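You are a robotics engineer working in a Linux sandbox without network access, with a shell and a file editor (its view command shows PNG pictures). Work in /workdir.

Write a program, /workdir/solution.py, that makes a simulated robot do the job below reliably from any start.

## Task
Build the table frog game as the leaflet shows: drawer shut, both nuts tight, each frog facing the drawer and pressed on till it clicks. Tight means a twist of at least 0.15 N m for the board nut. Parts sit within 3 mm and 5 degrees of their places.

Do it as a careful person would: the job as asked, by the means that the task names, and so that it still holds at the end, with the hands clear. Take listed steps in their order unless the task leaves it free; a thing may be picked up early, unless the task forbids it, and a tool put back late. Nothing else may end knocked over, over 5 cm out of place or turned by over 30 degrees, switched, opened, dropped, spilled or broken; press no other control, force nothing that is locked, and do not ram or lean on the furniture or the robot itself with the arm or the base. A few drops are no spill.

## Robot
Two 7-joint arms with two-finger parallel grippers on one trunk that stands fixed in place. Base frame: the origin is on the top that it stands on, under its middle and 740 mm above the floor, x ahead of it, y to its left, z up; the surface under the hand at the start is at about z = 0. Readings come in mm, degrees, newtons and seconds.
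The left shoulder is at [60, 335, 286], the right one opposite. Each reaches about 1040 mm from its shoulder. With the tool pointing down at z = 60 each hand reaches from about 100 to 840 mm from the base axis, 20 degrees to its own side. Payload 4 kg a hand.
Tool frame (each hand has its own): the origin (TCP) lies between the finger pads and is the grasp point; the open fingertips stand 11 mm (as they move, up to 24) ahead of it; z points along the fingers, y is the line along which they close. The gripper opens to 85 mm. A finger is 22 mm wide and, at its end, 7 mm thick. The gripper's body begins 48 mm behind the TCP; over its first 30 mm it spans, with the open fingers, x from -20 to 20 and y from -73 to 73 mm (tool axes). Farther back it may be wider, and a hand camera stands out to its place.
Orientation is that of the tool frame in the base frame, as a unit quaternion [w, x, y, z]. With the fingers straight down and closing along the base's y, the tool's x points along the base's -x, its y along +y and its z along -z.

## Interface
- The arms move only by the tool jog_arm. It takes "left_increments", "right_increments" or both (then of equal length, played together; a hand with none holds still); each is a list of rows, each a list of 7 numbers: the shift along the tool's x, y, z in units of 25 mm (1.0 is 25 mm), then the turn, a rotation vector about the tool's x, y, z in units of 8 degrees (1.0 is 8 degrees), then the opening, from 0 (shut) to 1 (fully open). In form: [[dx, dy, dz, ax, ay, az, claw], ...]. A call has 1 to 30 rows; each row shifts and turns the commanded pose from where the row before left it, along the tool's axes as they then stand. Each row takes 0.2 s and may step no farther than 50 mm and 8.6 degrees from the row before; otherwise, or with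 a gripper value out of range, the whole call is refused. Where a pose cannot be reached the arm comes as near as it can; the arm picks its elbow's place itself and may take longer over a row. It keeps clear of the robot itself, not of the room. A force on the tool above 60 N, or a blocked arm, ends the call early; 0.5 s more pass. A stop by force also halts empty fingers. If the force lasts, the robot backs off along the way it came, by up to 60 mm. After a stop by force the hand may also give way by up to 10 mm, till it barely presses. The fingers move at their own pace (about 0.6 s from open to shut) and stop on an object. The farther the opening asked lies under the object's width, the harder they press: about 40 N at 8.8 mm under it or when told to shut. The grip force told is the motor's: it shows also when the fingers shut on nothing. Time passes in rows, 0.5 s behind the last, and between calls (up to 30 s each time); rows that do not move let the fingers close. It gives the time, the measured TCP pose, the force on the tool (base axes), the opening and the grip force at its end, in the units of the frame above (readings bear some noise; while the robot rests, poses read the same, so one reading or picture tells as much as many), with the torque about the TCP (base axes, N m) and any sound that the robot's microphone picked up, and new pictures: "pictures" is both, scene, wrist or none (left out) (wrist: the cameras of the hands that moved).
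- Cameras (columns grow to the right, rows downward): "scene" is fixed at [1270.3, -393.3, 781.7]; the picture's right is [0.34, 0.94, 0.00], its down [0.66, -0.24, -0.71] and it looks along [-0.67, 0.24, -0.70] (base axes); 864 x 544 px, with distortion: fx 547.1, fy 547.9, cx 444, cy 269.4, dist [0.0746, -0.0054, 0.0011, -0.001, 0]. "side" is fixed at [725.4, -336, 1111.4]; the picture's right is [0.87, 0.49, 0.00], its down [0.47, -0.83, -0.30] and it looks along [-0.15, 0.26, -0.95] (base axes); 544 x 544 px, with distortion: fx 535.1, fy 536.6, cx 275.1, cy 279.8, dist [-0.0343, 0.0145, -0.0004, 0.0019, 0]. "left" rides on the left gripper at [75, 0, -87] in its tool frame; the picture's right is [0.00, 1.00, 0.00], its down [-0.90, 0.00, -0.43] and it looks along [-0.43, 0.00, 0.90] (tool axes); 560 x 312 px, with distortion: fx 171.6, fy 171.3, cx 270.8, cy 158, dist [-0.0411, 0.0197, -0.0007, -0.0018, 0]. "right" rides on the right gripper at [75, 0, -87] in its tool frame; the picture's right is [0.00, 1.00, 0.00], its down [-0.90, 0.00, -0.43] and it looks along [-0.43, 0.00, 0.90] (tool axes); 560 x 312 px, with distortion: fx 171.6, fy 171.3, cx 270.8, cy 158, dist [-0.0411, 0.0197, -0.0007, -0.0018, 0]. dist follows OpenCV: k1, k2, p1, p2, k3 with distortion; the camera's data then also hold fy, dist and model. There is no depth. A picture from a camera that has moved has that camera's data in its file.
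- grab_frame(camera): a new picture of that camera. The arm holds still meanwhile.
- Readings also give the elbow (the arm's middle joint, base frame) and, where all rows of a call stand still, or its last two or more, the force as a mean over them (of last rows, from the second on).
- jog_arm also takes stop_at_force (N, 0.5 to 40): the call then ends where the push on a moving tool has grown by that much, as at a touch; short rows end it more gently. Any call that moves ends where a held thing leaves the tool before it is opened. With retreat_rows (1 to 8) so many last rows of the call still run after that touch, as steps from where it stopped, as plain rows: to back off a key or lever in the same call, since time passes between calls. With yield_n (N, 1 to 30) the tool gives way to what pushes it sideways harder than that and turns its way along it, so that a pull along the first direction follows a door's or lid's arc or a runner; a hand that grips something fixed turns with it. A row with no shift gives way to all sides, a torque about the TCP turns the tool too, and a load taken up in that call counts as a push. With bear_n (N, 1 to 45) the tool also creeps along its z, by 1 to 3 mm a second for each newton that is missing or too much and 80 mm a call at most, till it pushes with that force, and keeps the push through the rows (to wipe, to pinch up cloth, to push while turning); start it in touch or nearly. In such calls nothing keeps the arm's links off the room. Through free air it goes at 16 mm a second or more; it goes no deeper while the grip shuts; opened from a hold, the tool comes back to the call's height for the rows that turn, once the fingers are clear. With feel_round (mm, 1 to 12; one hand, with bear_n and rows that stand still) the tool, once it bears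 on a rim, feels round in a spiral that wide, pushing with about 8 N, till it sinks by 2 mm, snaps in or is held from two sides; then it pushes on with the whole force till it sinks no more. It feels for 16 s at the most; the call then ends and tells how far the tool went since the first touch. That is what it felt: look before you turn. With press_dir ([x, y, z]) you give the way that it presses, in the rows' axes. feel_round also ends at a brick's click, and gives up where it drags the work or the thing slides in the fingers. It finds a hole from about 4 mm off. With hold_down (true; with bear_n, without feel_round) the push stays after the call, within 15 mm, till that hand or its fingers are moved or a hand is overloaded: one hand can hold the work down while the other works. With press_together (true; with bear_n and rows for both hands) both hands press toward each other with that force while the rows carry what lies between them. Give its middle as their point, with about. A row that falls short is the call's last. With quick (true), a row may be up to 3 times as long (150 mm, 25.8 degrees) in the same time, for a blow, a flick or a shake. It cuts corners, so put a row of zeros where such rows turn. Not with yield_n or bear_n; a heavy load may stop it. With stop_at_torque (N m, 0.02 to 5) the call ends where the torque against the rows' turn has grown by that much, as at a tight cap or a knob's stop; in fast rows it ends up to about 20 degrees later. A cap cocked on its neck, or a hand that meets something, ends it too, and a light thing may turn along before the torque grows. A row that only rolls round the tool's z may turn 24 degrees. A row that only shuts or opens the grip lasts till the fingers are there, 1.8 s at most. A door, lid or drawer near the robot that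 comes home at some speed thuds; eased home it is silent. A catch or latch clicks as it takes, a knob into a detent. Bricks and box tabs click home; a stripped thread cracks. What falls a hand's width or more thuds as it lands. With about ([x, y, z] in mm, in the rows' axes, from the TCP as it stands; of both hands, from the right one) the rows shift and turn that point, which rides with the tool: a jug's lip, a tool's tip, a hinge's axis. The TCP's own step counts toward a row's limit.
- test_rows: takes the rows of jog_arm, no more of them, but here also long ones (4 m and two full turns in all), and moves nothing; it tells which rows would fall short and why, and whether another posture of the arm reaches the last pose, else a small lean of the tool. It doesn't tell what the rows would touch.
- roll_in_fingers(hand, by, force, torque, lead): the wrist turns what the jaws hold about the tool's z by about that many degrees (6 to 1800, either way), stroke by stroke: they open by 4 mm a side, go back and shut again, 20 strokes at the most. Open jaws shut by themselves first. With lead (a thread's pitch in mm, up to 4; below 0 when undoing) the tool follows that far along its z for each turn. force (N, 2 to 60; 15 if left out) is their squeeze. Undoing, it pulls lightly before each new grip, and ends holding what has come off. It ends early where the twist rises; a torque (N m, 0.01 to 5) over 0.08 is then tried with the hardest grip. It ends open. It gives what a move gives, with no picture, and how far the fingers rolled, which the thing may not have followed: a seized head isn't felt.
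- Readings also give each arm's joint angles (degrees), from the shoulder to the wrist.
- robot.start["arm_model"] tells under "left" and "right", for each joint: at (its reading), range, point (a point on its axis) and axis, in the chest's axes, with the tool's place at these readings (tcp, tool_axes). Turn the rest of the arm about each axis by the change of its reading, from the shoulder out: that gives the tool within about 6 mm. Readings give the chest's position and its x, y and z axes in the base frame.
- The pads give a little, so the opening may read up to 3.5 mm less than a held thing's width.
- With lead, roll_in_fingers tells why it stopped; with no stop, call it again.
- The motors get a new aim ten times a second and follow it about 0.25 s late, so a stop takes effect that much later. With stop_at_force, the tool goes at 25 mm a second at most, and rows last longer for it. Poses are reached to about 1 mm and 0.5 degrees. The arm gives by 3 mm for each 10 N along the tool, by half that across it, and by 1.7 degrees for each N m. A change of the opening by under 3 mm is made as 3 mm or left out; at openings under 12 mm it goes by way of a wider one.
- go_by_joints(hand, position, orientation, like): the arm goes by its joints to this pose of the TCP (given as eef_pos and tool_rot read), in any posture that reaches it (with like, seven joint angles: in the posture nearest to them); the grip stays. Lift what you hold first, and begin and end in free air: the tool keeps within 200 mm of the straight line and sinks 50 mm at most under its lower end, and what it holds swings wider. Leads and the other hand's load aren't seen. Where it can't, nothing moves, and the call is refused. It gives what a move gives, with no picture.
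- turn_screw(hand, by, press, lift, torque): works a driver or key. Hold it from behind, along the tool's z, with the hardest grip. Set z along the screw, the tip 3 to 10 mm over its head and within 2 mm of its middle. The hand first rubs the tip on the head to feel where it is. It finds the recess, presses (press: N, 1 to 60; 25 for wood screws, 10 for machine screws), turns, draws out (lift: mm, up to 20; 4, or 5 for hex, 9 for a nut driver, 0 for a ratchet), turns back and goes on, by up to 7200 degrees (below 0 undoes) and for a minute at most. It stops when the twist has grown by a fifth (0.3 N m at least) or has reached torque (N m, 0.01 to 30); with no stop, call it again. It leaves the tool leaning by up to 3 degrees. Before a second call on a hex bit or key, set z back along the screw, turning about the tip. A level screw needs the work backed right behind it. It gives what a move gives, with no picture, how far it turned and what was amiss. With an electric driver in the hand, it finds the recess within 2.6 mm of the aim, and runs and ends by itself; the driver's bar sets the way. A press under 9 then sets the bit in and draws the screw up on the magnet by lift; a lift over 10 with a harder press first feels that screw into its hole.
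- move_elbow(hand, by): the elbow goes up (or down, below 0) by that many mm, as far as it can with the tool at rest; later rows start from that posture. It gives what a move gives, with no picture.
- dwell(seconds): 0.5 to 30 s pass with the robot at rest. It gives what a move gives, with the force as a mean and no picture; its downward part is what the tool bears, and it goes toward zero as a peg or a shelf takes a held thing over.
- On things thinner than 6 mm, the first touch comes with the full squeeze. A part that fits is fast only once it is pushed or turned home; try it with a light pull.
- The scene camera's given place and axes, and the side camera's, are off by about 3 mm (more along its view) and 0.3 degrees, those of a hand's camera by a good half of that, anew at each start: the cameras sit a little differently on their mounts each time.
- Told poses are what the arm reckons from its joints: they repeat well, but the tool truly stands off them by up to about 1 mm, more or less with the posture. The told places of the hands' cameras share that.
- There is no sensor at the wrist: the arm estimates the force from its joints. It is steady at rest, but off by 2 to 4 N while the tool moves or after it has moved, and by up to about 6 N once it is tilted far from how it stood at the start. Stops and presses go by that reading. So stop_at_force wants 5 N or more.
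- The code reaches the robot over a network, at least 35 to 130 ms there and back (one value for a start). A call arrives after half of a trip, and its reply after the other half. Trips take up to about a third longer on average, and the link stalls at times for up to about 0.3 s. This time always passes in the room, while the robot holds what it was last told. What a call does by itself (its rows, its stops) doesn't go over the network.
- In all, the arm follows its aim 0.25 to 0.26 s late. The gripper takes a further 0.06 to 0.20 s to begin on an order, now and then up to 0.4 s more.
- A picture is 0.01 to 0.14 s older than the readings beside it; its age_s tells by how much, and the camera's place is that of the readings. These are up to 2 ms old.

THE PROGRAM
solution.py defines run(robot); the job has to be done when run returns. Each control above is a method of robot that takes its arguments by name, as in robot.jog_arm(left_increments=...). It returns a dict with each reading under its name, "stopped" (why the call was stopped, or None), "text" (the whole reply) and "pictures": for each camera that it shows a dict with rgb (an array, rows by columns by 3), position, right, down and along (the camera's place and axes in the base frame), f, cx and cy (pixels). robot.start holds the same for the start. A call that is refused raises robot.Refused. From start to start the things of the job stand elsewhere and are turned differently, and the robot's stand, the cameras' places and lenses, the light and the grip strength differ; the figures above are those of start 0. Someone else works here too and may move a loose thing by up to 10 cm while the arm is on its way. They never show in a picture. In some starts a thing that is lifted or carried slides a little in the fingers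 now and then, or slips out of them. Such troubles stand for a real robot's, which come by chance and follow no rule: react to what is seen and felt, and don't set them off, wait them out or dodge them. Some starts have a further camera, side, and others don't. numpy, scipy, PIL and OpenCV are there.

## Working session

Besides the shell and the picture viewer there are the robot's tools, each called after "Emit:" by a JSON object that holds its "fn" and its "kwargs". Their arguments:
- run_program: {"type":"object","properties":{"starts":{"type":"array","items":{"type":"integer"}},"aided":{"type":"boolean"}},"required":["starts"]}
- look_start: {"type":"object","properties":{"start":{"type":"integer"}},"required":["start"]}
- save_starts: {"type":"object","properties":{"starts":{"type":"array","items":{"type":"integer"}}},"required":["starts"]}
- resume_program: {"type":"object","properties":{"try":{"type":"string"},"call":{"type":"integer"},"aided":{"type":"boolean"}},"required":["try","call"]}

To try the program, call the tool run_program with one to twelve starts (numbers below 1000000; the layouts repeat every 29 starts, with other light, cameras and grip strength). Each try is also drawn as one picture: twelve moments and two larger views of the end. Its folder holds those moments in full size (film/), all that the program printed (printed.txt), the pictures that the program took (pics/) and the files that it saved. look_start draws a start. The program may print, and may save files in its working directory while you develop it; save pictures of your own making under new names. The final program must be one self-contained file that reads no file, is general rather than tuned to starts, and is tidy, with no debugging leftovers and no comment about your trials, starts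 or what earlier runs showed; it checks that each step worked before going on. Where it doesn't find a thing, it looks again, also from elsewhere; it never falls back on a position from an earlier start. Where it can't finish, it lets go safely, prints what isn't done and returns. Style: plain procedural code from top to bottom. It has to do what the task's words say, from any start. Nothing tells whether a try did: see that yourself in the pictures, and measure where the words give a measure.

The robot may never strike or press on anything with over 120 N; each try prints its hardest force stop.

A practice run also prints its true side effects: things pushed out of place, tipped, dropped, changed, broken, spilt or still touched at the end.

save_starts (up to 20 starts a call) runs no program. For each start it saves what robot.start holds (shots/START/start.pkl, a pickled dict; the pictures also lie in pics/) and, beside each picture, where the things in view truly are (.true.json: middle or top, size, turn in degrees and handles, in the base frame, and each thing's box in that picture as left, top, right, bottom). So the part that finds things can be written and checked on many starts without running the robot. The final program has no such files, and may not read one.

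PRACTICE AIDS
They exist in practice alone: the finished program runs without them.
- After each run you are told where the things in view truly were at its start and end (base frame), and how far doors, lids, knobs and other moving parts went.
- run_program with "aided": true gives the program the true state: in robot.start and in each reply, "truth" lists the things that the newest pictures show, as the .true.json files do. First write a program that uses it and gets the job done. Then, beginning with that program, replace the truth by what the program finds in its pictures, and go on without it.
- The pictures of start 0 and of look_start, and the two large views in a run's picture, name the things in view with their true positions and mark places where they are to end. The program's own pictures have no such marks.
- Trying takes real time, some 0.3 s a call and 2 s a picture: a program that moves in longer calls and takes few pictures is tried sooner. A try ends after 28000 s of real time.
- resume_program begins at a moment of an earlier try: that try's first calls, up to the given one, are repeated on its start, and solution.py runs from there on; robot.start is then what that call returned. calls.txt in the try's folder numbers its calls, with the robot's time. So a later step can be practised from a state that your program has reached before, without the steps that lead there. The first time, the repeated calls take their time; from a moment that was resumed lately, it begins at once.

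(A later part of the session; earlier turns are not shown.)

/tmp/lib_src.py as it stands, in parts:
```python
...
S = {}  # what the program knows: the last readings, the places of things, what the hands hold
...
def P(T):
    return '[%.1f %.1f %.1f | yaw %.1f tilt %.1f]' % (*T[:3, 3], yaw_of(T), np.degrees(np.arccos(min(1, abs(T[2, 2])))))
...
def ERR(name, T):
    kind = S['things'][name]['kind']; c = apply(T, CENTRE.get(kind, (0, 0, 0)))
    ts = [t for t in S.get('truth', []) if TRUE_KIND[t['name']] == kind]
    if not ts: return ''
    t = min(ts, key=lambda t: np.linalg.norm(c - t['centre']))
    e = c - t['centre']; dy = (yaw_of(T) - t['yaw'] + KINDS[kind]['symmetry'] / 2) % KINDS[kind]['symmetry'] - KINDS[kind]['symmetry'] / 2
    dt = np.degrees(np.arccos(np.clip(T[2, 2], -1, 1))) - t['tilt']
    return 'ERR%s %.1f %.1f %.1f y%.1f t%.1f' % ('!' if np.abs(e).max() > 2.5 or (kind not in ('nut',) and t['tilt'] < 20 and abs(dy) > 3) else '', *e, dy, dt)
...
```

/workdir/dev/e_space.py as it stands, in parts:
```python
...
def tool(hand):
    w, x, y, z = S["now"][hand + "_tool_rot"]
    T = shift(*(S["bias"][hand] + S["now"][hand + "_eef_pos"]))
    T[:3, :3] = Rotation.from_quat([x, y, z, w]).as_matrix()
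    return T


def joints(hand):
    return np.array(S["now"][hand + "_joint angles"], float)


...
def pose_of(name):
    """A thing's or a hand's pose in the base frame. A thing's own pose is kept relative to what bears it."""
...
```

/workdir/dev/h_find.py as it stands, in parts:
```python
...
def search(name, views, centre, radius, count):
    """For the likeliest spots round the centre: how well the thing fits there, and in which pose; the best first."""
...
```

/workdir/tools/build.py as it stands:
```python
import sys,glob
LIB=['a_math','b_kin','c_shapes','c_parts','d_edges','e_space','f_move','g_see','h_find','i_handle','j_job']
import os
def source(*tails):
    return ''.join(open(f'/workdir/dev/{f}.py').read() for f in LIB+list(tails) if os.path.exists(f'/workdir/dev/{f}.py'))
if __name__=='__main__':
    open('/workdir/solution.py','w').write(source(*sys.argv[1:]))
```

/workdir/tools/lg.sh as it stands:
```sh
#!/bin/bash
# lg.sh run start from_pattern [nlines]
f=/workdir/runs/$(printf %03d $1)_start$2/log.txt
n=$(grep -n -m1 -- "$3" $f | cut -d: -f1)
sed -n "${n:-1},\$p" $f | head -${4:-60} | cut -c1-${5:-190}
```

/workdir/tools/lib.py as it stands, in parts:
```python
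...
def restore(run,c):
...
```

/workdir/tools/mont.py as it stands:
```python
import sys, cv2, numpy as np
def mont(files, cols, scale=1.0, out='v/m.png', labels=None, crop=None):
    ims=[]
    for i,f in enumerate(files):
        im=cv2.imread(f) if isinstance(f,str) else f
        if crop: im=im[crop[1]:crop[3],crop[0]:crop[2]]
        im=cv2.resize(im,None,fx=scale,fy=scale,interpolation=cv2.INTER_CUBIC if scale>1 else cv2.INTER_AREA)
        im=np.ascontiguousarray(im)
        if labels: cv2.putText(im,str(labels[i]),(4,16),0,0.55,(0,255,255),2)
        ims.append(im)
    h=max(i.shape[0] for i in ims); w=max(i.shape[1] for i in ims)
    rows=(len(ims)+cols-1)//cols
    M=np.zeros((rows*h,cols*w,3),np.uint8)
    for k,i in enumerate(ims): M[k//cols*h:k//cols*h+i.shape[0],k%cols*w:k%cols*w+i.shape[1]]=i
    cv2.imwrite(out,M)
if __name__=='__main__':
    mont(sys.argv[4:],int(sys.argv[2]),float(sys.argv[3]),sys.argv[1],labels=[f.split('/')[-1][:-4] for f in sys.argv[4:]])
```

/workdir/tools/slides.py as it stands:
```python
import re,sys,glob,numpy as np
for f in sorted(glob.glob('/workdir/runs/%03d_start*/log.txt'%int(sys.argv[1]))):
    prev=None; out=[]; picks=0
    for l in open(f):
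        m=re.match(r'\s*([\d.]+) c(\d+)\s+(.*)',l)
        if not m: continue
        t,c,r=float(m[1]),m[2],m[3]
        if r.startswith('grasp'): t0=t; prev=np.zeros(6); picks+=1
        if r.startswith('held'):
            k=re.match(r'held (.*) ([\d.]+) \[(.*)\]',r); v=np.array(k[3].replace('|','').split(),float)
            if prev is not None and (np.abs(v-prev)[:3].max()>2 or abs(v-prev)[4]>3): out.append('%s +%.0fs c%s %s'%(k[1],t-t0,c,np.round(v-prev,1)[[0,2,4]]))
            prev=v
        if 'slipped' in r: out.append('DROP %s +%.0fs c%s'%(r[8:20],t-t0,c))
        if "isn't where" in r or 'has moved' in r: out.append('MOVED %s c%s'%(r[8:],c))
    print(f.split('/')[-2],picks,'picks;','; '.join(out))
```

```bash
cd /workdir && bash tools/lg.sh 22 4 "checkpoint divider 1" 62 170
```

```text
 423.7 c174 == checkpoint divider 1 cpu 49 pics 52
 423.7 c174 fetch divider 2 44 6 ['68', '73', '83']
 423.7 c174 pick divider 2 ('divider 2', 'right', 13) 68 [693.3 -27.2 8.8 | yaw 7.2 tilt 0.1] [693.3 -27.1 47.7 | yaw 7.2 tilt 0.1]
 432.3 c179   locate holder 0.82 [0.17 0.26 0.41 | 0.15 -0.03 0.05]  1 ERR -0.6 -0.9 -0.8 y0.2 t0.0
 432.3 c179   locate divider 2 0.85 [0.71 0.09 -0.14 | 0.33 -0.06 -0.14]  1 ERR 0.1 -0.8 -1.4 y0.1 t0.4
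 437.9 c183   grasp [-0.36 -1.90 1.40 | -9.10 0.30 0.04] opening 6.1 of 6 36.7
 440.8 c186   held divider 2 1.00 [0.01 -0.15 0.04 | 0.29 -0.16 0.15] 1 ERR -0.5 -1.5 1.0 y-0.1 t0.7
 448.3 c190   held divider 2 0.95 [0.36 0.17 1.15 | 0.26 -1.37 -0.18] 1 ERR 0.3 -1.3 -0.5 y-0.0 t0.3
 448.3 c190   locate cabinet 0.93 [-0.08 -0.49 -0.01 | 0.01 -0.01 0.01]  1 ERR 0.0 -1.7 -1.0 y0.2 t0.0
 448.3 c190   locate drawer 0.93 [0.02 0.01 -0.10 | 0.09 0.28 -0.01]  1 ERR 0.5 -1.9 -1.8 y-0.1 t0.1
 448.3 c190   aim [-0.47 -0.10 48.78 | -0.08 1.29 0.09]
 451.0 c192   held divider 2 0.82 [0.08 -0.02 2.55 | 0.66 2.33 -0.03] 1 ERR -0.4 0.4 -1.9 y-0.2 t2.4
 451.0 c192   locate cabinet 0.87 [-0.07 0.32 0.36 | -0.04 0.11 -0.00]  1 ERR -0.0 -1.3 -0.7 y0.2 t0.1
 451.0 c192   locate drawer 0.86 [0.09 -0.02 0.02 | 0.11 -0.04 -0.09]  1 ERR 0.5 -1.7 -1.4 y-0.2 t0.1
 451.0 c192   aim [1.39 0.88 -0.96 | 0.54 -3.33 0.05]
 451.9 c194   held divider 2 0.90 [0.13 0.10 2.25 | 0.67 2.21 -0.17] 1 ERR 0.4 -0.4 -1.5 y-0.2 t-1.7
 451.9 c194   locate cabinet 0.91 [-0.21 0.37 0.53 | 0.07 0.04 0.04]  1 ERR -0.2 -1.0 -0.2 y0.2 t0.2
 451.9 c194   locate drawer 0.84 [0.01 0.16 0.04 | 0.11 -0.04 -0.02]  1 ERR 0.3 -1.2 -0.9 y-0.2 t0.2
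 451.9 c194   aim [0.30 -0.19 -0.17 | 0.08 -0.01 0.00]
 453.0 c196     <jog_arm> {'stop_at_force': 7} stopped in row 4 (right hand): touch
 454.4 c196   slid [0.31 0.15 28.03 | 0.02 0.40 0.00] [0.4, -0.3, -0.6]
 454.4 c197     <jog_arm> {'bear_n': 9, 'press_dir': [0.045469631047226185, -0.011429455073547534, 0.9989003354735395], 'feel_round': 2} the right tool went since the fir
 459.4 c197   felt [-1.28 0.27 18.44 | 0.67 7.28 0.20] [-1.5, 0.0, 0.1]
 459.4 c198     <jog_arm> {'stop_at_force': 7} stopped in row 3 (right hand): touch
 460.5 c198   slid [-1.17 0.37 18.44 | 0.66 7.27 0.12] [-1.4, 0.0, 0.3]
 460.5 c199   held divider 2 1.00 [0.12 0.02 0.44 | 0.40 -0.25 -0.43] 1 ERR 0.3 -0.9 0.3 y0.3 t-4.5
 460.5 c199   inserted [-2.93 -0.01 19.80 | 0.42 9.73 0.40] [-1.4, 0.0, 0.3]
 462.2 c200   slid [-3.17 -1.05 37.29 | 0.34 9.65 0.40] [-1.2, -0.8, -0.5]
 462.2 c201   held divider 2 0.98 [0.74 0.30 1.61 | 0.56 -1.21 -0.49] 1 ERR 0.2 -0.4 -1.5 y0.3 t-3.6
 462.2 c201   locate cabinet 0.90 [0.06 -0.30 -0.46 | -0.08 -0.03 -0.08]  1 ERR -0.1 -1.3 -0.6 y0.2 t0.2
 462.2 c201   locate drawer 0.70 [0.16 -2.98 -0.07 | -0.12 0.03 -0.17]  1 ERR! -0.3 -3.4 -1.3 y-0.4 t0.0
 462.2 c201   aim [-0.43 -0.63 3.59 | 0.47 10.43 0.70]
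 463.6 c203   held divider 2 0.84 [1.07 0.07 7.99 | 0.72 -1.87 -0.16] 1 ERR! 0.1 0.0 -8.4 y0.2 t-8.1
 463.6 c203   locate cabinet 0.80 [-0.07 0.04 -0.10 | -0.01 0.01 0.01]  1 ERR -0.2 -1.2 -0.7 y0.2 t0.2
 463.6 c203   locate drawer 0.53 [0.10 -4.35 -0.01 | 0.02 -0.02 0.00]  1 ERR! 0.0 -7.7 -1.5 y-0.4 t0.0
 463.6 c203   aim [6.95 -0.80 -1.48 | -0.52 0.74 -0.35]
 464.8 c205   held divider 2 0.82 [1.50 0.08 9.00 | 0.52 -1.94 -0.01] 1 ERR! -0.1 0.9 -8.8 y0.3 t-9.6
 464.8 c205   locate cabinet 0.83 [0.02 -0.31 0.08 | -0.01 0.01 0.02]  1 ERR -0.2 -1.5 -0.6 y0.2 t0.2
 464.8 c205   locate drawer 0.72 [0.03 5.46 0.06 | -0.61 0.01 0.03]  1 ERR -0.2 -2.4 -1.3 y-0.4 t0.6
 464.8 c205   aim [-4.38 1.08 -2.87 | 0.35 -0.82 -0.29]
 465.8 c207   held divider 2 0.78 [1.76 0.07 8.28 | 0.40 -0.44 -0.02] 1 ERR! 0.1 0.8 -8.5 y-0.3 t-10.1
 465.8 c207   locate cabinet 0.91 [0.16 0.19 0.19 | 0.11 0.01 0.01]  1 ERR -0.0 -1.4 -0.4 y0.2 t0.2
 465.8 c207   locate drawer 0.90 [0.04 0.45 0.07 | 0.07 -0.02 0.05]  1 ERR -0.1 -1.8 -1.1 y-0.3 t0.4
 465.8 c207   aim [-2.83 0.83 -2.80 | -0.15 -1.23 -0.02]
 466.8 c209     <jog_arm> {'stop_at_force': 7} stopped in row 4 (right hand): touch
 468.2 c209   slid [-0.11 -0.70 27.37 | 0.15 0.46 -0.27] [-0.1, -0.8, -0.9]
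 468.2 c210     <jog_arm> {'bear_n': 9, 'press_dir': [0.0003601156152036756, -0.004278214459966009, 0.9999907835564172], 'feel_round': 3} the right tool went since the fi
 472.5 c210   felt [-3.33 -1.14 18.38 | 0.31 7.68 -0.29] [-0.8, 0.0, -0.5]
 472.5 c211     <jog_arm> {'stop_at_force': 7} stopped in row 3 (right hand): touch
 473.6 c211   slid [-3.32 -1.04 18.38 | 0.31 7.68 -0.29] [-1.1, -0.3, -0.5]
 473.6 c212   held divider 2 0.90 [0.27 0.06 1.04 | 0.46 -0.73 -0.21] 1 ERR 0.0 -0.7 -2.3 y0.6 t-14.6
 473.6 c212   inserted [-3.93 -1.03 25.52 | 0.39 7.97 -0.10] [-1.1, -0.3, -0.5]
 474.9 c213   slid [-4.13 -1.22 37.32 | 0.39 7.97 -0.10] [-0.8, -1.3, -0.6]
 474.9 c214   held divider 2 0.62 [0.53 0.17 1.59 | 0.53 -1.69 -0.43] 1 ERR! 0.3 -1.3 -2.8 y0.8 t-13.7
 474.9 c214   locate cabinet 0.90 [0.01 -0.34 -0.07 | -0.06 -0.11 -0.06]  1 ERR -0.1 -1.7 -0.5 y0.1 t0.1
 474.9 c214   locate drawer 0.91 [0.22 1.26 0.01 | 0.23 0.13 0.36]  1 ERR 0.1 -1.9 -1.1 y-0.0 t0.2
 474.9 c214   aim [-5.83 -1.08 4.13 | 0.48 9.11 -0.19]
 476.1 c216   held divider 2 0.97 [0.35 -0.08 2.65 | -0.03 -1.89 -0.10] 1 ERR! -0.1 -0.4 -3.6 y-0.1 t-13.1
 476.1 c216   locate cabinet 0.91 [-0.22 -0.20 -0.07 | 0.01 0.02 -0.01]  1 ERR -0.3 -1.9 -0.6 y0.1 t0.1
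 476.1 c216   locate drawer 0.89 [0.08 -0.01 -0.01 | -0.21 0.00 0.10]  1 ERR -0.1 -2.1 -1.2 y0.1 t0.4
 476.1 c216   aim [-0.30 0.62 -1.75 | -0.79 0.04 -0.18]
 477.0 c218     <jog_arm> {'stop_at_force': 7} stopped in row 7 (right hand): touch
```

```bash
cd /workdir && for s in 7 20; do bash tools/lg.sh 22 $s "pick backboard" 34 130 | grep -v "locate holder" | cut -c8-; done; grep -h "ERR!" runs/022_start{7,20,3}/log.txt | grep -v "drawer 0\|divider\| board" | cut -c8-150 | head -30
```

```text
c701 pick backboard ('backboard', 'right', 1) 22 [635.3 53.6 9.2 | yaw -8.4 tilt 0.0] [601.6 58.6 129.2 | yaw 171.6 tilt 15
c705   locate backboard 0.78 [0.26 -1.22 0.11 | -9.15 -0.14 0.05]  1 ERR 0.1 -1.2 -1.4 y-0.3 t0.2
c709   grasp [-0.40 0.06 0.27 | 0.06 0.33 -0.06] opening 8.1 of 8 43.0
c712   held backboard 0.88 [0.41 0.10 -0.29 | 0.09 -0.27 0.05] 1 ERR 0.5 -0.7 -1.5 y-0.3 t0.2
c714   watch True [-0.26 253.19 191.99 | 129.90 0.07 -0.09]
c715   held backboard 0.86 [-0.02 0.09 1.18 | 0.43 0.23 -0.20] 1 ERR 0.9 -0.4 -2.2 y0.2 t0.8
c715   locate cabinet 0.81 [-0.06 -0.11 0.19 | 0.11 0.01 -0.01]  1 ERR 0.3 -1.2 -0.6 y0.3 t0.0
c716   witness 0.89 [-0.32 0.34 -0.63 | -0.06 0.04 0.12]
c716   held backboard 0.85 [0.62 0.13 -1.59 | 0.60 -0.25 -0.17] 2 ERR 0.1 -0.6 0.6 y0.1 t1.0
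c716   aim [-1.04 -1.89 52.11 | -1.01 -0.30 -0.22]
c718   held backboard 0.92 [0.52 0.15 -1.63 | 0.12 -0.44 0.20] 1 ERR 0.2 -0.3 0.3 y-0.5 t-0.1
c718   locate cabinet 0.84 [-0.05 -0.09 0.01 | 0.03 0.01 -0.13]  1 ERR 0.3 -1.3 -0.6 y0.2 t0.1
c719   witness 0.88 [-0.47 -0.58 -0.06 | -0.03 0.02 0.06]
c719   held backboard 0.93 [0.25 0.16 -0.54 | 0.13 -0.25 0.17] 2 ERR 0.6 -0.3 -0.8 y-0.5 t-0.1
c719   aim [0.05 1.49 -1.30 | 0.82 0.07 0.34]
c721   slid [-0.15 0.98 -0.67 | 0.19 -0.01 -0.21] [-0.5, 0.1, 3.3]
c722   held backboard 0.95 [0.47 0.16 -0.57 | 0.38 0.01 0.07] 1 ERR -0.3 -0.6 -1.0 y0.0 t0.3
c722   locate cabinet 0.81 [0.01 0.12 -0.07 | 0.04 0.01 0.01]  1 ERR 0.3 -1.2 -0.6 y0.2 t0.1
c723   witness 0.93 [-0.46 -0.58 -0.09 | -0.04 0.02 0.04]
c723   held backboard 0.89 [0.16 0.11 -0.18 | 0.38 -0.26 0.14] 2 ERR 0.4 -0.6 -1.2 y-0.1 t0.0
c723   inserted [-0.09 0.07 -0.68 | -0.10 -0.02 -0.24] [-0.5, 0.1, 3.3]
c726   locate cabinet 0.85 [0.18 -0.57 -0.11 | -0.34 -0.04 0.07]  1 ERR 0.5 -1.6 -0.7 y0.3 t0.2
c726   locate backboard 0.98 [-0.82 -0.41 0.33 | -0.23 0.22 -0.11]  1 ERR -0.0 -0.8 -0.7 y0.1 t0.5
c726   left backboard [-0.82 -0.41 0.33 | -0.23 0.22 -0.11]
c726 == checkpoint backboard cpu 129 pics 189
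c541 pick backboard ('backboard', 'left', 1) 28 [722.3 92.6 8.6 | yaw -26.9 tilt 0.1] [692.1 108.0 128.6 | yaw 153.2 tilt 1
c545   locate backboard 0.74 [0.49 -1.32 0.24 | -9.50 -0.29 -0.20]  1 ERR -1.4 -0.4 -1.3 y-0.2 t0.4
c549   grasp [0.02 0.10 -1.14 | 0.01 -0.52 -0.09] opening 7.9 of 8 44.8
c552   held backboard 0.89 [-0.53 -0.04 0.88 | -0.11 0.73 -0.03] 1 ERR -1.1 0.5 -1.1 y-0.2 t0.5
c556   watch True [-2.29 -222.73 132.90 | -0.65 158.87 82.90]
c557   held backboard 0.80 [-0.90 0.09 1.60 | 0.36 1.20 -0.26] 1 ERR -0.3 0.2 -1.6 y0.3 t0.3
c557   locate cabinet 0.73 [2.62 1.17 -0.40 | 0.00 -0.04 -0.22]  1 ERR -1.4 0.6 -1.3 y0.6 t0.0
c558   witness 0.65 [-2.38 -1.10 -0.14 | 0.03 -0.04 0.24]
c558   held backboard 0.82 [-0.57 0.01 0.29 | -0.47 0.96 0.15] 2 ERR -0.9 0.8 -0.3 y0.1 t0.1
c558   aim [-4.93 0.46 50.94 | 0.45 1.02 0.49]
c560   held backboard 0.97 [-0.47 -0.03 0.02 | -0.02 0.75 0.06] 1 ERR -1.1 1.1 -0.4 y0.5 t0.3
c560   locate cabinet 0.73 [0.33 0.17 -0.17 | 0.06 -0.05 -0.05]  1 ERR -1.1 0.8 -1.4 y0.6 t0.1
c561   witness 0.65 [-2.71 -1.16 0.06 | 0.05 -0.03 0.29]
c561   held backboard 0.80 [-0.78 0.11 1.04 | -0.13 0.86 -0.05] 2 ERR -0.7 1.4 -1.4 y0.6 t0.3
c561   aim [-1.06 -0.61 -1.04 | -0.34 0.22 0.02]
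c563     <jog_arm> {'stop_at_force': 7} stopped in row 3 (left hand): touch
c563   slid [1.38 -0.41 17.93 | -0.02 -0.06 -0.03] [-0.8, 0.4, 0.0]
c564     <jog_arm> {'bear_n': 9, 'press_dir': [0.2744366403277538, 0.002270895147185146, 0.9616025028465999], 'feel_round':
c564   felt [2.58 0.09 0.27 | 0.56 -0.59 -0.41] [-2.7, 3.9, 9.1]
c565   held backboard 0.95 [-0.54 0.00 1.76 | -0.15 3.09 -0.25] 1 ERR! -2.4 0.0 -3.0 y0.4 t0.7
c565   locate cabinet 0.75 [0.08 -0.18 0.05 | 0.04 -0.06 0.06]  1 ERR -1.1 0.6 -1.4 y0.6 t0.2
c566   witness 0.64 [-2.72 -0.97 0.13 | 0.09 -0.02 0.20]
c566   held backboard 0.85 [-1.29 0.11 1.02 | -0.17 1.77 -0.37] 2 ERR -0.6 0.6 -1.3 y0.5 t-0.3
c566   inserted [0.93 0.19 -0.10 | 0.47 0.38 -0.15] [-2.7, 3.9, 9.1]
c569   locate cabinet 0.79 [-0.31 0.02 0.34 | -0.14 0.07 -0.11]  1 ERR -1.3 0.7 -1.0 y0.5 t0.0
c569   locate backboard 0.87 [-0.20 0.20 0.60 | 0.05 0.27 0.04]  1 ERR -1.1 0.1 -0.4 y0.6 t0.2
c569   left backboard [-0.20 0.20 0.60 | 0.05 0.27 0.04]
c569 == checkpoint backboard cpu 89 pics 155
c239   locate cabinet 0.42 [0.37 0.91 1.25 | 0.01 -0.06 -7.34]  1 ERR! -29.1 -4.5 0.2 y0.2 t0.0
c246   locate cabinet 0.34 [-0.40 1.51 0.75 | 0.00 0.03 -7.15]  2 ERR! -29.9 -4.1 -0.3 y0.4 t0.1
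c246   locate cabinet 0.36 [-0.02 1.45 0.75 | 0.02 -0.05 -7.23]  1 ERR! -29.6 -4.1 -0.3 y0.3 t0.0
c246   locate cabinet 0.35 [-0.62 1.52 0.67 | 0.01 -0.02 -7.09]  1 ERR! -30.2 -4.2 -0.4 y0.4 t0.0
c355   locate small frog 1 0.48 [-7.38 0.23 -147.13 | 0.46 0.39 -1.99] others 0.49 2 ERR! 3.0 -16.1 7.6 y-159.6 t-102.0
c355   locate small frog 1 0.58 [-5.82 4.34 -147.06 | 0.47 0.38 1.14] others 0.54 1 ERR! 2.1 -11.8 7.6 y-156.5 t-102.0
c360   locate small frog 1 0.52 [1.16 -3.01 -0.01 | -0.01 0.00 -5.61] others 0.47 1 ERR! 4.7 -13.7 7.6 y-162.1 t-102.0
c373   locate small frog 1 0.28 [1.02 2.27 0.04 | 0.00 -0.00 -8.45] others 0.27 2 ERR! 13.3 -16.3 7.6 y154.5 t-102.0
c373   locate small frog 1 0.38 [1.35 1.86 0.02 | 0.00 -0.02 151.75] others 0.33 1 ERR! 13.4 -14.2 7.6 y-45.3 t-102.0
c373   locate small frog 1 0.34 [-0.34 5.00 -0.07 | 0.01 -0.01 -1.12] others 0.34 1 ERR! 11.0 -14.4 7.5 y161.8 t-102.0
c423   locate small frog 1 0.43 [-1.38 -3.74 -0.01 | 0.00 -0.00 -0.87] others 0.43 1 ERR! -5.7 -2.8 -0.5 y-12.4 t0.0
c432   locate small frog 1 0.41 [-1.54 -4.30 0.12 | -0.02 0.01 2.22] others 0.39 2 ERR! -5.7 -2.3 -0.4 y-9.3 t0.0
c432   locate small frog 1 0.45 [-4.64 -0.32 0.01 | 0.00 -0.01 -6.55] others 0.42 1 ERR! -2.1 -6.0 -0.5 y-18.1 t0.0
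c432   locate small frog 1 0.43 [-1.31 -4.84 0.05 | -0.00 0.00 3.06] others 0.43 1 ERR! -6.0 -1.8 -0.5 y-8.5 t0.0
c456   locate small frog 1 0.08 [1.24 0.43 -133.49 | 0.49 -0.35 -1.70] others 0.12 2 ERR! 69.9 -4.9 7.5 y155.0 t-102.0
c456   locate small frog 1 0.09 [0.91 0.25 -133.48 | 0.47 -0.39 6.01] others 0.12 1 ERR! 70.1 -4.7 7.5 y162.7 t-102.0
c456   locate small frog 1 0.12 [1.26 -0.09 -133.48 | 0.63 -0.07 -61.56] others 0.10 1 ERR! 70.9 -4.8 7.5 y95.1 t-102.0
c559   locate small frog 2 0.69 [0.02 -0.22 0.50 | -0.02 0.00 2.49] others 0.62 1 ERR! -0.4 -0.1 0.6 y3.1 t0.0
c619   locate big frog 0.37 [4.23 -0.82 -0.03 | -0.00 0.00 0.74] others 0.34 1 ERR! -9.2 -0.4 -0.0 y8.3 t0.0
c625   locate big frog 0.29 [4.69 -1.04 -0.19 | 0.01 0.00 -2.22] others 0.30 2 ERR! -8.8 -0.2 -0.2 y5.4 t0.0
c625   locate big frog 0.37 [-0.13 -1.07 0.01 | -0.01 -0.00 121.47] others 0.34 1 ERR! -12.8 -1.3 0.0 y129.1 t0.0
c625   locate big frog 0.34 [4.28 1.05 0.09 | -0.00 -0.01 5.61] others 0.31 1 ERR! -10.6 0.9 0.1 y13.2 t0.0
c107   locate cabinet 0.91 [-2.72 -0.23 0.39 | 0.02 0.04 0.10]  1 ERR! -4.0 0.1 -0.3 y-0.2 t0.0
c109   locate cabinet 0.85 [-0.13 0.23 0.04 | -0.01 0.06 -0.03]  1 ERR! -4.2 0.3 -0.2 y-0.2 t0.1
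c111   locate cabinet 0.86 [0.34 -0.29 -0.00 | 0.03 -0.03 -0.08]  1 ERR! -3.8 0.1 -0.2 y-0.3 t0.1
c113   locate cabinet 0.78 [0.00 0.09 0.06 | 0.01 0.05 0.12]  1 ERR! -3.8 0.2 -0.2 y-0.2 t0.1
c119   locate cabinet 0.77 [0.63 -0.54 0.05 | 0.00 -0.05 0.51]  1 ERR! -3.1 -1.2 -0.1 y0.3 t0.1
c129   locate cabinet 0.82 [0.30 -0.00 -0.44 | -0.06 0.03 -0.15]  2 ERR! -2.8 -1.1 -0.6 y0.2 t0.1
c132   locate holder 0.90 [-0.60 -2.97 -0.60 | -0.34 0.02 0.55]  1 ERR! -2.8 0.8 -1.0 y0.1 t0.2
c142   locate cabinet 0.85 [-0.37 -0.41 0.12 | -0.03 -0.14 0.04]  1 ERR! -3.1 -1.6 -0.4 y0.2 t0.1
```

```bash
cd /workdir && cat > tools/shares.py <<'E'
import re,sys,glob,numpy as np,collections
D=collections.defaultdict(list)
for run in sys.argv[1:]:
  for f in sorted(glob.glob('/workdir/runs/%03d_start*/log.txt'%int(run))):
    for l in open(f):
        m=re.search(r'(locate|held) ([a-z ]+?)(?: \d)? (\d\.\d\d) \[.*\] .*?(\d) ERR!? (\S+) (\S+) (\S+) y(\S+) t(\S+)',l)
        if m: D[m[1],m[2],m[4]].append([float(m[i]) for i in (3,5,6,7,8,9)])
for k in sorted(D):
    a=np.array(D[k]); lying=False
    bad=(np.abs(a[:,1:4]).max(1)>4.6)|(np.abs(a[:,5])>8)
    g=a[~bad]
    print('%-24s n%3d'%(' '.join(k),len(g)),'good share',np.percentile(g[:,0],[0,10,50]).round(2) if len(g) else '', 'yaw',np.percentile(np.abs(g[:,4]),[50,90,100]).round(1) if len(g) else '','| bad',np.sort(a[bad,0])[::-1][:6])
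E
python3 tools/shares.py 22; bash tools/lg.sh 22 7 "fetch small frog 1" 75 150 | grep -v "locate cabinet\|locate board" | cut -c8- | head -48
```

```text
held backboard 1         n 12 good share [0.8  0.86 0.91] yaw [0.3 0.5 0.5] | bad []
held backboard 2         n  9 good share [0.8  0.82 0.89] yaw [0.4 0.6 0.6] | bad []
held big frog 1          n 18 good share [0.66 0.7  0.77] yaw [0.4 1.2 1.4] | bad []
held board 1             n170 good share [0.79 0.86 0.91] yaw [0.3 0.5 0.7] | bad []
held cabinet 1           n  8 good share [0.7  0.74 0.78] yaw [0.2 0.5 0.6] | bad []
held divider 1           n 72 good share [0.5  0.7  0.95] yaw [0.3 0.6 1.1] | bad [1. 1. 1. 1. 1. 1.]
held drawer 1            n 48 good share [0.77 0.85 0.92] yaw [0.3 0.6 0.9] | bad []
held nut 1               n 25 good share [0.83 0.85 0.9 ] yaw [3.5 4.3 4.7] | bad []
held small frog 1        n 53 good share [0.63 0.71 0.78] yaw [ 0.5  2.2 17.9] | bad []
held wheel 1             n 19 good share [0.4  0.69 0.78] yaw [0.3 0.8 1.1] | bad [0.62 0.61 0.58 0.49 0.4 ]
locate backboard 1       n  6 good share [0.74 0.76 0.88] yaw [0.2 0.5 0.6] | bad []
locate big frog 1        n  9 good share [0.63 0.69 0.76] yaw [0.5 1.6 2.2] | bad [0.56 0.38 0.37 0.37 0.34 0.33]
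locate big frog 2        n  6 good share [0.73 0.75 0.8 ] yaw [0.6 0.8 0.9] | bad [0.3  0.29]
locate board 1           n 54 good share [0.64 0.78 0.91] yaw [0.1 0.4 0.7] | bad []
locate board 2           n 18 good share [0.81 0.85 0.92] yaw [0.2 0.5 0.6] | bad []
locate cabinet 1         n359 good share [0.39 0.77 0.9 ] yaw [0.3 0.6 0.9] | bad [0.92 0.42 0.36 0.35 0.28 0.21]
locate cabinet 2         n 25 good share [0.74 0.79 0.87] yaw [0.3 0.6 0.8] | bad [0.34 0.16 0.04]
locate divider 1         n 23 good share [0.63 0.85 0.97] yaw [0.3 0.5 0.6] | bad [0.98 0.85]
locate drawer 1          n153 good share [0.64 0.83 0.9 ] yaw [0.3 0.5 0.7] | bad [0.53]
locate drawer 2          n  6 good share [0.8  0.8  0.87] yaw [0.2 0.4 0.5] | bad []
locate holder 1          n 15 good share [0.64 0.71 0.84] yaw [0.3 0.4 0.5] | bad []
locate nut 1             n 12 good share [0.83 0.84 0.96] yaw [2.  4.6 5. ] | bad []
locate small frog 1      n 39 good share [0.38 0.65 0.76] yaw [ 1.   6.5 15. ] | bad [0.6  0.58 0.52 0.45 0.43 0.43]
locate small frog 2      n 13 good share [0.39 0.7  0.78] yaw [ 0.9  1.6 13.4] | bad [0.48 0.43 0.41 0.28 0.08]
locate wheel 1           n 13 good share [0.58 0.6  0.7 ] yaw [0.1 1.1 6. ] | bad [0.82]
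c314 fetch small frog 1 28 0 []
c314 stopover small frog 1 [227.4 39.5 8.0 | yaw 53.9 tilt 30.0]
c314 pick small frog 1 ('small frog 1', 'left', 74) 26 [269.4 98.9 18.2 | yaw -52.6 tilt 78.0] [287.4 98.7 31.2 | yaw -0.9 tilt 34.0]
c320   locate small frog 1 0.76 [0.16 0.18 0.16 | 1.60 -0.78 -0.23] others 0.69 1 ERR 0.6 0.2 -0.0 y1.7 t0.4
c324   grasp [-0.44 -0.54 -0.54 | 0.06 -0.17 -0.05] opening 31.6 of 32 42.1
c327   held small frog 1 0.82 [0.39 -0.08 0.84 | 0.22 0.62 0.26] 1 ERR 0.1 -0.4 -0.1 y0.1 t-0.1
c329   held small frog 1 0.67 [0.50 -0.18 0.63 | 0.27 0.86 0.08] 1 ERR -1.1 0.0 1.5 y-0.4 t-0.7
c331     <jog_arm> {'stop_at_force': 7} stopped in row 6 (left hand): touch
c331   set down small frog 1 [0.53 -0.46 0.53 | -0.22 0.15 0.22] [-0.5, 0.6, 0.9]
c334   locate small frog 1 0.69 [3.88 -1.86 0.10 | 0.00 0.00 -1.74] others 0.54 1 ERR -1.5 -0.3 -0.4 y-1.6 t0.0
c334 fetch small frog 1 28 24 ['46', '50', '52']
c334 pick small frog 1 ('small frog 1', 'right', 0) 46 [231.5 41.4 0.1 | yaw 52.4 tilt 0.0] [231.5 41.4 26.2 | yaw -37.6 tilt 0.0]
c341   locate small frog 1 0.82 [0.20 -0.71 -0.11 | -0.01 -0.01 2.55] others 0.63 1 ERR -0.8 -0.5 -0.5 y0.9 t0.0
c345   grasp [0.12 -0.10 -0.68 | 0.24 0.39 -0.17] opening 32.4 of 32 42.8
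c348   held small frog 1 0.80 [0.12 0.03 0.18 | -0.02 -0.49 0.88] 1 ERR -0.5 -0.3 0.7 y0.2 t0.2
c350     <go_by_joints> {'hand': 'right'} heard: thud / stopped (right hand): the held thing left the tool; the commanded pose is now the measu
c350 TROUBLE small frog 1 the small frog 1 slipped out of the fingers
c355   locate small frog 1 0.48 [-7.38 0.23 -147.13 | 0.46 0.39 -1.99] others 0.49 2 ERR! 3.0 -16.1 7.6 y-159.6 t-102.0
c355   locate small frog 1 0.58 [-5.82 4.34 -147.06 | 0.47 0.38 1.14] others 0.54 1 ERR! 2.1 -11.8 7.6 y-156.5 t-102.0
c355 fetch small frog 1 28 10 ['68', '69', '76']
c355 pick small frog 1 ('small frog 1', 'left', 4) 68 [292.5 13.2 0.1 | yaw 33.5 tilt 0.0] [292.5 13.2 26.2 | yaw -41.5 tilt 0.0]
c360   locate small frog 1 0.52 [1.16 -3.01 -0.01 | -0.01 0.00 -5.61] others 0.47 1 ERR! 4.7 -13.7 7.6 y-162.1 t-102.0
c364   grasp [0.85 0.10 -0.18 | 0.17 -0.20 0.32] opening 21.3 of 32 42.7
c366 TROUBLE small frog 1 the fingers didn't get hold of the small frog 1
c373   locate small frog 1 0.28 [1.02 2.27 0.04 | 0.00 -0.00 -8.45] others 0.27 2 ERR! 13.3 -16.3 7.6 y154.5 t-102.0
c373   locate small frog 1 0.38 [1.35 1.86 0.02 | 0.00 -0.02 151.75] others 0.33 1 ERR! 13.4 -14.2 7.6 y-45.3 t-102.0
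c373   locate small frog 1 0.34 [-0.34 5.00 -0.07 | 0.01 -0.01 -1.12] others 0.34 1 ERR! 11.0 -14.4 7.5 y161.8 t-102.0
c377   far small frog 1 1.13 0.79 0.74 [259.7 32.2 17.7 | yaw -133.6 tilt 78.1]
c382   near small frog 1 1.10 0.77 0.71 [260.1 32.1 17.1 | yaw -133.1 tilt 78.9]
c382 fetch small frog 1 28 0 []
c382 stopover small frog 1 [228.8 39.7 18.2 | yaw 148.2 tilt 77.7]
c382 pick small frog 1 ('small frog 1', 'right', 89) 14 [260.1 32.1 17.1 | yaw -133.1 tilt 78.9] [268.3 31.0 33.1 | yaw 173.7 tilt 1.1]
c388   locate small frog 1 0.82 [-0.88 -0.18 0.44 | 0.65 0.41 -0.60] others 0.66 1 ERR -0.4 -0.6 0.0 y2.0 t-0.7
c392   grasp [-0.07 -0.34 -0.54 | 0.16 -0.39 -0.16] opening 31.6 of 32 43.1
c395   held small frog 1 0.76 [-0.01 -0.15 0.87 | 0.02 1.14 1.20] 1 ERR -0.3 -0.8 0.1 y1.5 t0.1
c397   held small frog 1 0.80 [0.28 -0.09 0.58 | -0.01 0.64 0.80] 1 ERR 0.3 -0.2 -0.1 y2.5 t-0.2
c399   set down small frog 1 [0.41 0.23 -0.62 | 0.15 0.23 0.04] [0.6, -1.1, 3.1]
c402   locate small frog 1 0.76 [0.22 0.36 -0.01 | 0.12 -0.57 -0.36] others 0.66 1 ERR 0.3 -0.5 -0.1 y2.0 t-0.3
c402 fetch small frog 1 28 0 []
c402 stopover small frog 1 [228.1 38.0 8.0 | yaw -175.5 tilt 30.0]
c402 pick small frog 1 ('small frog 1', 'left', 84) 26 [229.1 40.6 17.9 | yaw 150.0 tilt 78.3] [231.2 22.7 31.0 | yaw -83.6 tilt 33.7]
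c409   locate small frog 1 0.76 [-0.01 -0.56 0.56 | -0.13 0.41 0.14] others 0.59 1 ERR -0.1 -1.1 -0.2 y0.8 t0.1
c413   grasp [0.31 0.49 -0.06 | -0.16 0.19 -0.04] opening 31.6 of 32 43.2
c416   held small frog 1 0.83 [-0.18 -0.06 0.56 | -0.05 0.01 -0.05] 1 ERR -0.5 -0.8 0.2 y1.0 t-0.2
c418   held small frog 1 0.75 [-0.13 -0.02 0.52 | -0.09 -0.21 0.07] 1 ERR -0.4 -0.3 1.1 y-0.5 t-0.5
c420     <jog_arm> {'stop_at_force': 7} stopped in row 6 (left hand): touch
c420   set down small frog 1 [-0.54 -0.18 0.70 | 0.04 0.05 -0.06] [0.0, 1.7, 1.8]
c423   locate small frog 1 0.43 [-1.38 -3.74 -0.01 | 0.00 -0.00 -0.87] others 0.43 1 ERR! -5.7 -2.8 -0.5 y-12.4 t0.0
```

```bash
cd /workdir && n=$(grep -n "TROUBLE divider 2 the cabinet" runs/022_start2/log.txt | head -1 | cut -d: -f1); sed -n "$((n-14)),$((n+8))p" runs/022_start2/log.txt | cut -c8-170; echo; n=$(grep -n "67 N" runs/022_start3/log.txt | head -1 | cut -d: -f1); sed -n "$((n-8)),$((n+12))p" runs/022_start3/log.txt | cut -c8-190; python3 tools/slides.py 22 | tr ';' '\n' | grep "DROP\|start" | cut -c1-60
```

```text
c255   aim [0.37 -0.17 49.47 | 0.18 -0.48 0.66]
c257   held divider 2 0.96 [-0.13 -0.19 -2.13 | -0.47 -1.94 -0.11] 1 ERR! -0.3 0.1 3.0 y0.5 t0.3
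c257   locate cabinet 0.86 [0.32 0.21 0.38 | 0.11 -0.10 0.07]  1 ERR -0.5 -0.4 1.0 y0.2 t0.2
c257   locate drawer 0.93 [-0.19 0.05 0.06 | -0.12 -0.03 -0.08]  1 ERR -0.7 -0.7 -0.0 y0.5 t0.5
c257   aim [0.06 -0.09 0.58 | -0.52 0.65 0.00]
c259     <jog_arm> {'stop_at_force': 7} stopped in row 9 (right hand): touch
c259   slid [-0.56 -0.13 3.58 | -0.11 0.57 -0.32] [-0.1, 0.1, 2.2]
c260     <jog_arm> {'stop_at_force': 7} stopped in row 2 (right hand): touch
c260   slid [-0.56 -0.13 3.58 | -0.11 0.57 -0.48] [-0.4, -0.1, 1.7]
c261   held divider 2 0.98 [-0.16 -0.08 -2.75 | -0.08 -1.66 -0.01] 1 ERR! -0.2 0.1 3.7 y-0.1 t-0.3
c261   inserted [-0.06 -0.17 4.32 | 0.28 0.28 -0.57] [-0.4, -0.1, 1.7]
c262   slid [-0.18 -0.16 36.52 | 0.11 0.45 -0.41] [-0.7, -2.0, -14.9]
c263   held divider 2 0.50 [0.12 -0.32 -1.24 | -0.47 -0.29 -0.58] 1 ERR! -0.7 0.5 2.7 y0.6 t-1.8
c263   locate cabinet 0.28 [5.00 0.30 -0.12 | -0.15 0.21 -0.27]  1 ERR! 3.7 1.0 -18.1 y0.9 t-7.9
c263 TROUBLE divider 2 the cabinet isn't where it was
c271   locate cabinet 0.04 [0.71 1.00 -1.12 | -0.07 0.21 -0.16]  2 ERR! 81.4 436.6 -348.1 y119.0 t-23.0
c271   locate cabinet 0.04 [1.39 -4.73 -1.11 | -0.08 0.22 -0.83]  1 ERR! 82.1 430.9 -348.1 y118.3 t-23.0
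c271   locate cabinet 0.05 [0.51 0.97 -1.12 | -0.10 0.22 -0.38]  1 ERR! 81.2 436.6 -348.1 y118.8 t-23.0
c291   far cabinet 0.43 0.16 0.35 [-255.4 -499.1 0.0 | yaw -95.3 tilt 0.0]
c291   near cabinet 0.00 0.00 0.00 [-255.4 -499.1 0.0 | yaw -95.3 tilt 0.0]
c303     <go_by_joints> {'hand': 'right'} stops so far: 1 / stopped (right hand): the arm was blocked; the commanded pose is now the measured one
c303 TROUBLE divider 2 stopped (right hand): the arm was blocked; the commanded pose is now the measured one
c304     <go_by_joints> {'hand': 'right'} stops so far: 1

c277 == checkpoint nut 2 cpu 59 pics 77
c277 fetch small frog 1 26 0 []
c277 stopover small frog 1 [310.0 -57.8 7.0 | yaw -42.8 tilt 26.0]
c277 pick small frog 1 ('small frog 1', 'right', 76) 29 [191.9 -18.8 18.0 | yaw -1.3 tilt 78.2] [201.5 -6.9 32.4 | yaw 50.7 tilt 23.8]
c280   locate small frog 1 0.78 [0.76 0.02 1.14 | 0.52 -1.20 0.50] others 0.64 1 ERR 0.0 0.2 -0.0 y1.5 t0.8
c284   grasp [-0.19 -0.22 -0.66 | -0.11 0.15 0.07] opening 31.6 of 32 49.2
c287   held small frog 1 0.76 [0.15 -0.00 0.70 | -0.14 0.21 -0.33] 1 ERR 0.3 -0.2 0.5 y0.2 t0.4
c289     REFUSED go_by_joints it found no way there; nothing moved {'position': array([315.2, -66.6, 185.4]), 'orientation': array([-0.4,  0.4,  0.8,  0.2]), 'like': array([  6.7,  31
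c291     <go_by_joints> {'hand': 'right'} stops so far: 1, the hardest at 67 N / stopped (right hand): the force on the tool passed its limit at 67 N (the readings are from after the 
c291 TROUBLE small frog 1 stopped (right hand): the force on the tool passed its limit at 67 N (the readings are from after the stop); the commanded pose is now the measured one
c291 fetch small frog 1 26 0 []
c291 stopover small frog 1 [290.0 -102.2 7.0 | yaw 137.2 tilt 26.0]
c292     <go_by_joints> {'hand': 'right'} stops so far: 1, the hardest at 67 N
c292     REFUSED go_by_joints it found no way there; nothing moved {'position': array([314.4, -86.1,  58.5]), 'orientation': array([ 0.2,  0.9,  0.3, -0.1]), 'like': array([ 30.1,  46
c293     <jog_arm> {} stops so far: 1, the hardest at 67 N
c294     <go_by_joints> {'hand': 'right'} stops so far: 1, the hardest at 67 N
c295     <go_by_joints> {'hand': 'right'} stops so far: 1, the hardest at 67 N
c296   held small frog 1 0.79 [0.33 0.00 0.51 | -0.07 0.18 -0.37] 1 ERR -1.2 0.1 1.5 y-0.6 t-0.1
c297     <jog_arm> {} stops so far: 1, the hardest at 67 N
c298     <jog_arm> {'stop_at_force': 7} stops so far: 1, the hardest at 67 N / stopped in row 6 (right hand): touch
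c298   set down small frog 1 [0.78 0.11 1.28 | -0.03 0.04 -0.23] [-0.2, -0.8, 1.9]
022_start0 7 picks
022_start2 6 picks
 DROP divider 2 th +250s c364
022_start20 18 picks
022_start3 18 picks
022_start4 6 picks
022_start7 24 picks
 DROP small frog 1 +6s c350
 DROP small frog 1 +5s c451
```

```bash
cd /workdir && grep -h "REFUSED" runs/02[012]_start*/log.txt | sed 's/array//g; s/  */ /g; s/it found no way there; nothing moved/NOWAY/' | cut -c1-290 | head -14; grep -c "go_by_joints" runs/022_start*/calls.txt; sed -n '288,293p' runs/022_start3/calls.txt | cut -c1-300
```

```text
 273.5 c95 REFUSED go_by_joints NOWAY {'position': ([263.8, -77.9, 93.7]), 'orientation': ([-0.5, -0. , 0.9, -0. ]), 'like': ([ 11.2, 62.8, -34.2, 86.5, -1.6, 85.1, 142.2])} from [ 5.2 53.4 0.8 84.4 -30.2 79.8 -27.8]
 363.5 c132 REFUSED go_by_joints NOWAY {'position': ([737.3, -31.2, 327.7]), 'orientation': ([0.1, 0.9, 0.1, 0.3]), 'like': ([ 41.2, 44.7, 19.2, 47.2, 11.4, 64. , -17.7])} from [ 9.2 61.2 -0.2 54.8 -27.4 35.4 -134.3]
 254.6 c85 REFUSED go_by_joints NOWAY {'position': ([ 596.3, -197.4, 93.7]), 'orientation': ([ 0.1, 0.9, -0.1, 0.5]), 'like': ([ 59. , 57. , 1.9, 86.4, -73.7, -35.2, 42.2])} from [ 69.3 48.9 23.7 55.5 -23.6 42.2 57.4]
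 384.2 c162 REFUSED go_by_joints NOWAY {'position': ([496.1, 6.4, 177.9]), 'orientation': ([ 0. , 1. , 0.2, -0.1]), 'like': ([ 51.1, 53.8, 40.1, 54.8, -30.9, 95.8, 1.5])} from [ 31.4 79.6 71.6 2.3 -72.8 97.6 -56.1]
2975.4 c957 REFUSED go_by_joints NOWAY {'position': ([-172.5, 11.9, 859.9]), 'orientation': ([-0.5, -0.5, 0.7, -0.1]), 'like': ([ 79.2, 3.5, -49.8, 18.4, -0.3, 96.5, -14.8])} from [ 14.2 -1.2 -36.7 53.6 -0.3 96.4 -8.6]
3354.1 c1083 REFUSED go_by_joints NOWAY {'position': ([-142.7, -52.2, 725. ]), 'orientation': ([-0.3, 0.6, 0.7, 0.1]), 'like': ([ 89.6, -5.5, -25.5, 40.2, -8.8, 104.4, -20.2])} from [129.1 2.6 -36.2 28.3 17.7 107.4 -67.7]
 309.4 c103 REFUSED go_by_joints NOWAY {'position': ([ 439.1, -207.9, 96.1]), 'orientation': ([-0.2, 0.8, -0.4, -0.4]), 'like': ([ -4.7, 50.7, -1.1, 88.4, -28.4, 78.6, -27.3])} from [-28.6 60.2 -37.4 116.8 12.7 69.1 152.3]
 399.7 c153 REFUSED go_by_joints NOWAY {'position': ([ 451.3, -212.4, 182.8]), 'orientation': ([-0.3, 0.6, 0.6, 0.3]), 'like': ([ -7.5, 37.5, 18.3, 113.4, 117.4, -79.7, -25.1])} from [ 11.2 37.5 9.6 105.2 50.3 5. -15.6]
 314.8 c125 REFUSED go_by_joints NOWAY {'position': ([ 357.8, -169.2, 96.1]), 'orientation': ([-0.2, 0.8, -0.4, -0.3]), 'like': ([ -4. , 42.4, -1.8, 111.3, -37.9, 63. , -24.1])} from [-24.5 61.6 -33.7 97.9 -8.7 70. 140.4]
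 468.3 c204 REFUSED go_by_joints NOWAY {'position': ([ 378.4, -209.2, 92.8]), 'orientation': ([-0.4, 0.4, 0.8, 0.2]), 'like': ([-24. , 54.9, -19.7, 100.2, -25.1, 70.4, 149. ])} from [16.7 54.5 -0.1 80.6 -9.2 89.3 -7.9]
1746.0 c599 REFUSED go_by_joints NOWAY {'position': ([-208.2, -80.6, 522.6]), 'orientation': ([-0. , 0.8, -0.6, -0.1]), 'like': ([119.2, -1.3, -15.4, 70. , -2.3, 95.2, 148.5])} from [139.1 10.1 -8.2 119.7 9.3 41.7 146.5]
2050.6 c707 REFUSED go_by_joints NOWAY {'position': ([ -69.7, -229.5, 698. ]), 'orientation': ([-0.5, 0.7, 0.5, 0.3]), 'like': ([ 66.2, -54.1, -4. , 78.6, -25.4, 89.1, -16.1])} from [ 19.6 -30.2 -1.6 84.2 -13. 92.8 -9.2]
2824.6 c964 REFUSED go_by_joints NOWAY {'position': ([ 166.3, -334.7, 417.4]), 'orientation': ([ 0.4, 0.4, 0.8, -0.1]), 'like': ([ 71.7, -18.7, -29.2, 122.7, 27. , 116. , 39.4])} from [ 99.5 -1.3 -46.8 121.9 16.9 86.2 72.2]
2974.4 c1014 REFUSED go_by_joints NOWAY {'position': ([-152.6, -195.8, 751.6]), 'orientation': ([-0.2, -0.1, 0.8, -0.5]), 'like': ([134.8, 5.2, 20.6, 48.8, 8. , 63.7, 51.2])} from [157.9 35.7 -12.2 27.6 7.1 106.4 85.6]
runs/022_start0/calls.txt:82
runs/022_start2/calls.txt:187
runs/022_start20/calls.txt:148
runs/022_start3/calls.txt:155
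runs/022_start4/calls.txt:91
runs/022_start7/calls.txt:221
288 920.3 s go_by_joints
289 925.2 s go_by_joints
290 930.7 s jog_arm
291 933.6 s go_by_joints
292 937.4 s go_by_joints
293 943.0 s jog_arm
```

```bash
cd /workdir && grep -h "REFUSED" runs/022_start*/log.txt | sed 's/array//g; s/  */ /g; s/it found no way there; nothing moved/NOWAY/' | cut -c1-290 | head -14; grep -h -c REFUSED runs/022_start*/log.txt; python3 - <<'E'
exec(open('/workdir/tools/lib.py').read())
v=restore('22_3',287); print(joints('right'), P(tool('right')))
print({n:P(pose_of(n)) for n in S['things'] if S['things'][n]['on'] is None})
E
```

```text
 925.2 c289 REFUSED go_by_joints NOWAY {'position': ([315.2, -66.6, 185.4]), 'orientation': ([-0.4, 0.4, 0.8, 0.2]), 'like': ([ 6.7, 31.6, -1.8, 117.1, 129.1, -67.7, -31.7])} from [ 34. 30. -1.3 98.1 60.6 14.3 -19.4]
 937.4 c292 REFUSED go_by_joints NOWAY {'position': ([314.4, -86.1, 58.5]), 'orientation': ([ 0.2, 0.9, 0.3, -0.1]), 'like': ([ 30.1, 46.6, -36.4, 105.3, 38.9, 63.6, -51.6])} from [-33. 63.3 -96.5 112.7 51. 37.2 34.1]
1482.8 c551 REFUSED go_by_joints NOWAY {'position': ([584.6, 40.2, 344.7]), 'orientation': ([ 0.1, 0.7, 0.7, -0.1]), 'like': ([ 21.7, 37.4, 0.6, 48.4, -14.6, 89.5, -108.9])} from [ 31.2 50.8 -3.6 33.1 11.8 84.1 146.2]
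1334.7 c482 REFUSED go_by_joints NOWAY {'position': ([248. , -51.9, 95.4]), 'orientation': ([ 0.2, 0.7, -0.5, 0.4]), 'like': ([ 90.4, 53.3, 18.9, 92.9, 15. , 78.8, -149.9])} from [ 89.5 24.5 -7.1 105.1 29.8 62.8 52.7]
0
0
0
3
0
1
[60.4 41.1 -1.8 93.9 -3.6 69.3 -8.5] [214.9 8.8 98.8 | yaw 51.6 tilt 24.6]
{'leaflet': '[419.4 292.0 0.5 | yaw 5.2 tilt 0.1]', 'cabinet': '[499.1 -1.0 -0.2 | yaw -89.4 tilt 0.1]', 'holder': '[723.3 -58.6 -0.9 | yaw 0.3 tilt 0.1]', 'wheel': '[391.7 -310.6 0.3 | yaw 122.0 tilt 0.0]', 'big frog': '[189.1 90.1 24.0 | yaw 38.9 tilt 78.6]', 'small frog 2': '[405.4 -157.8 17.9 | yaw -105.9 tilt 78.0]'}
```

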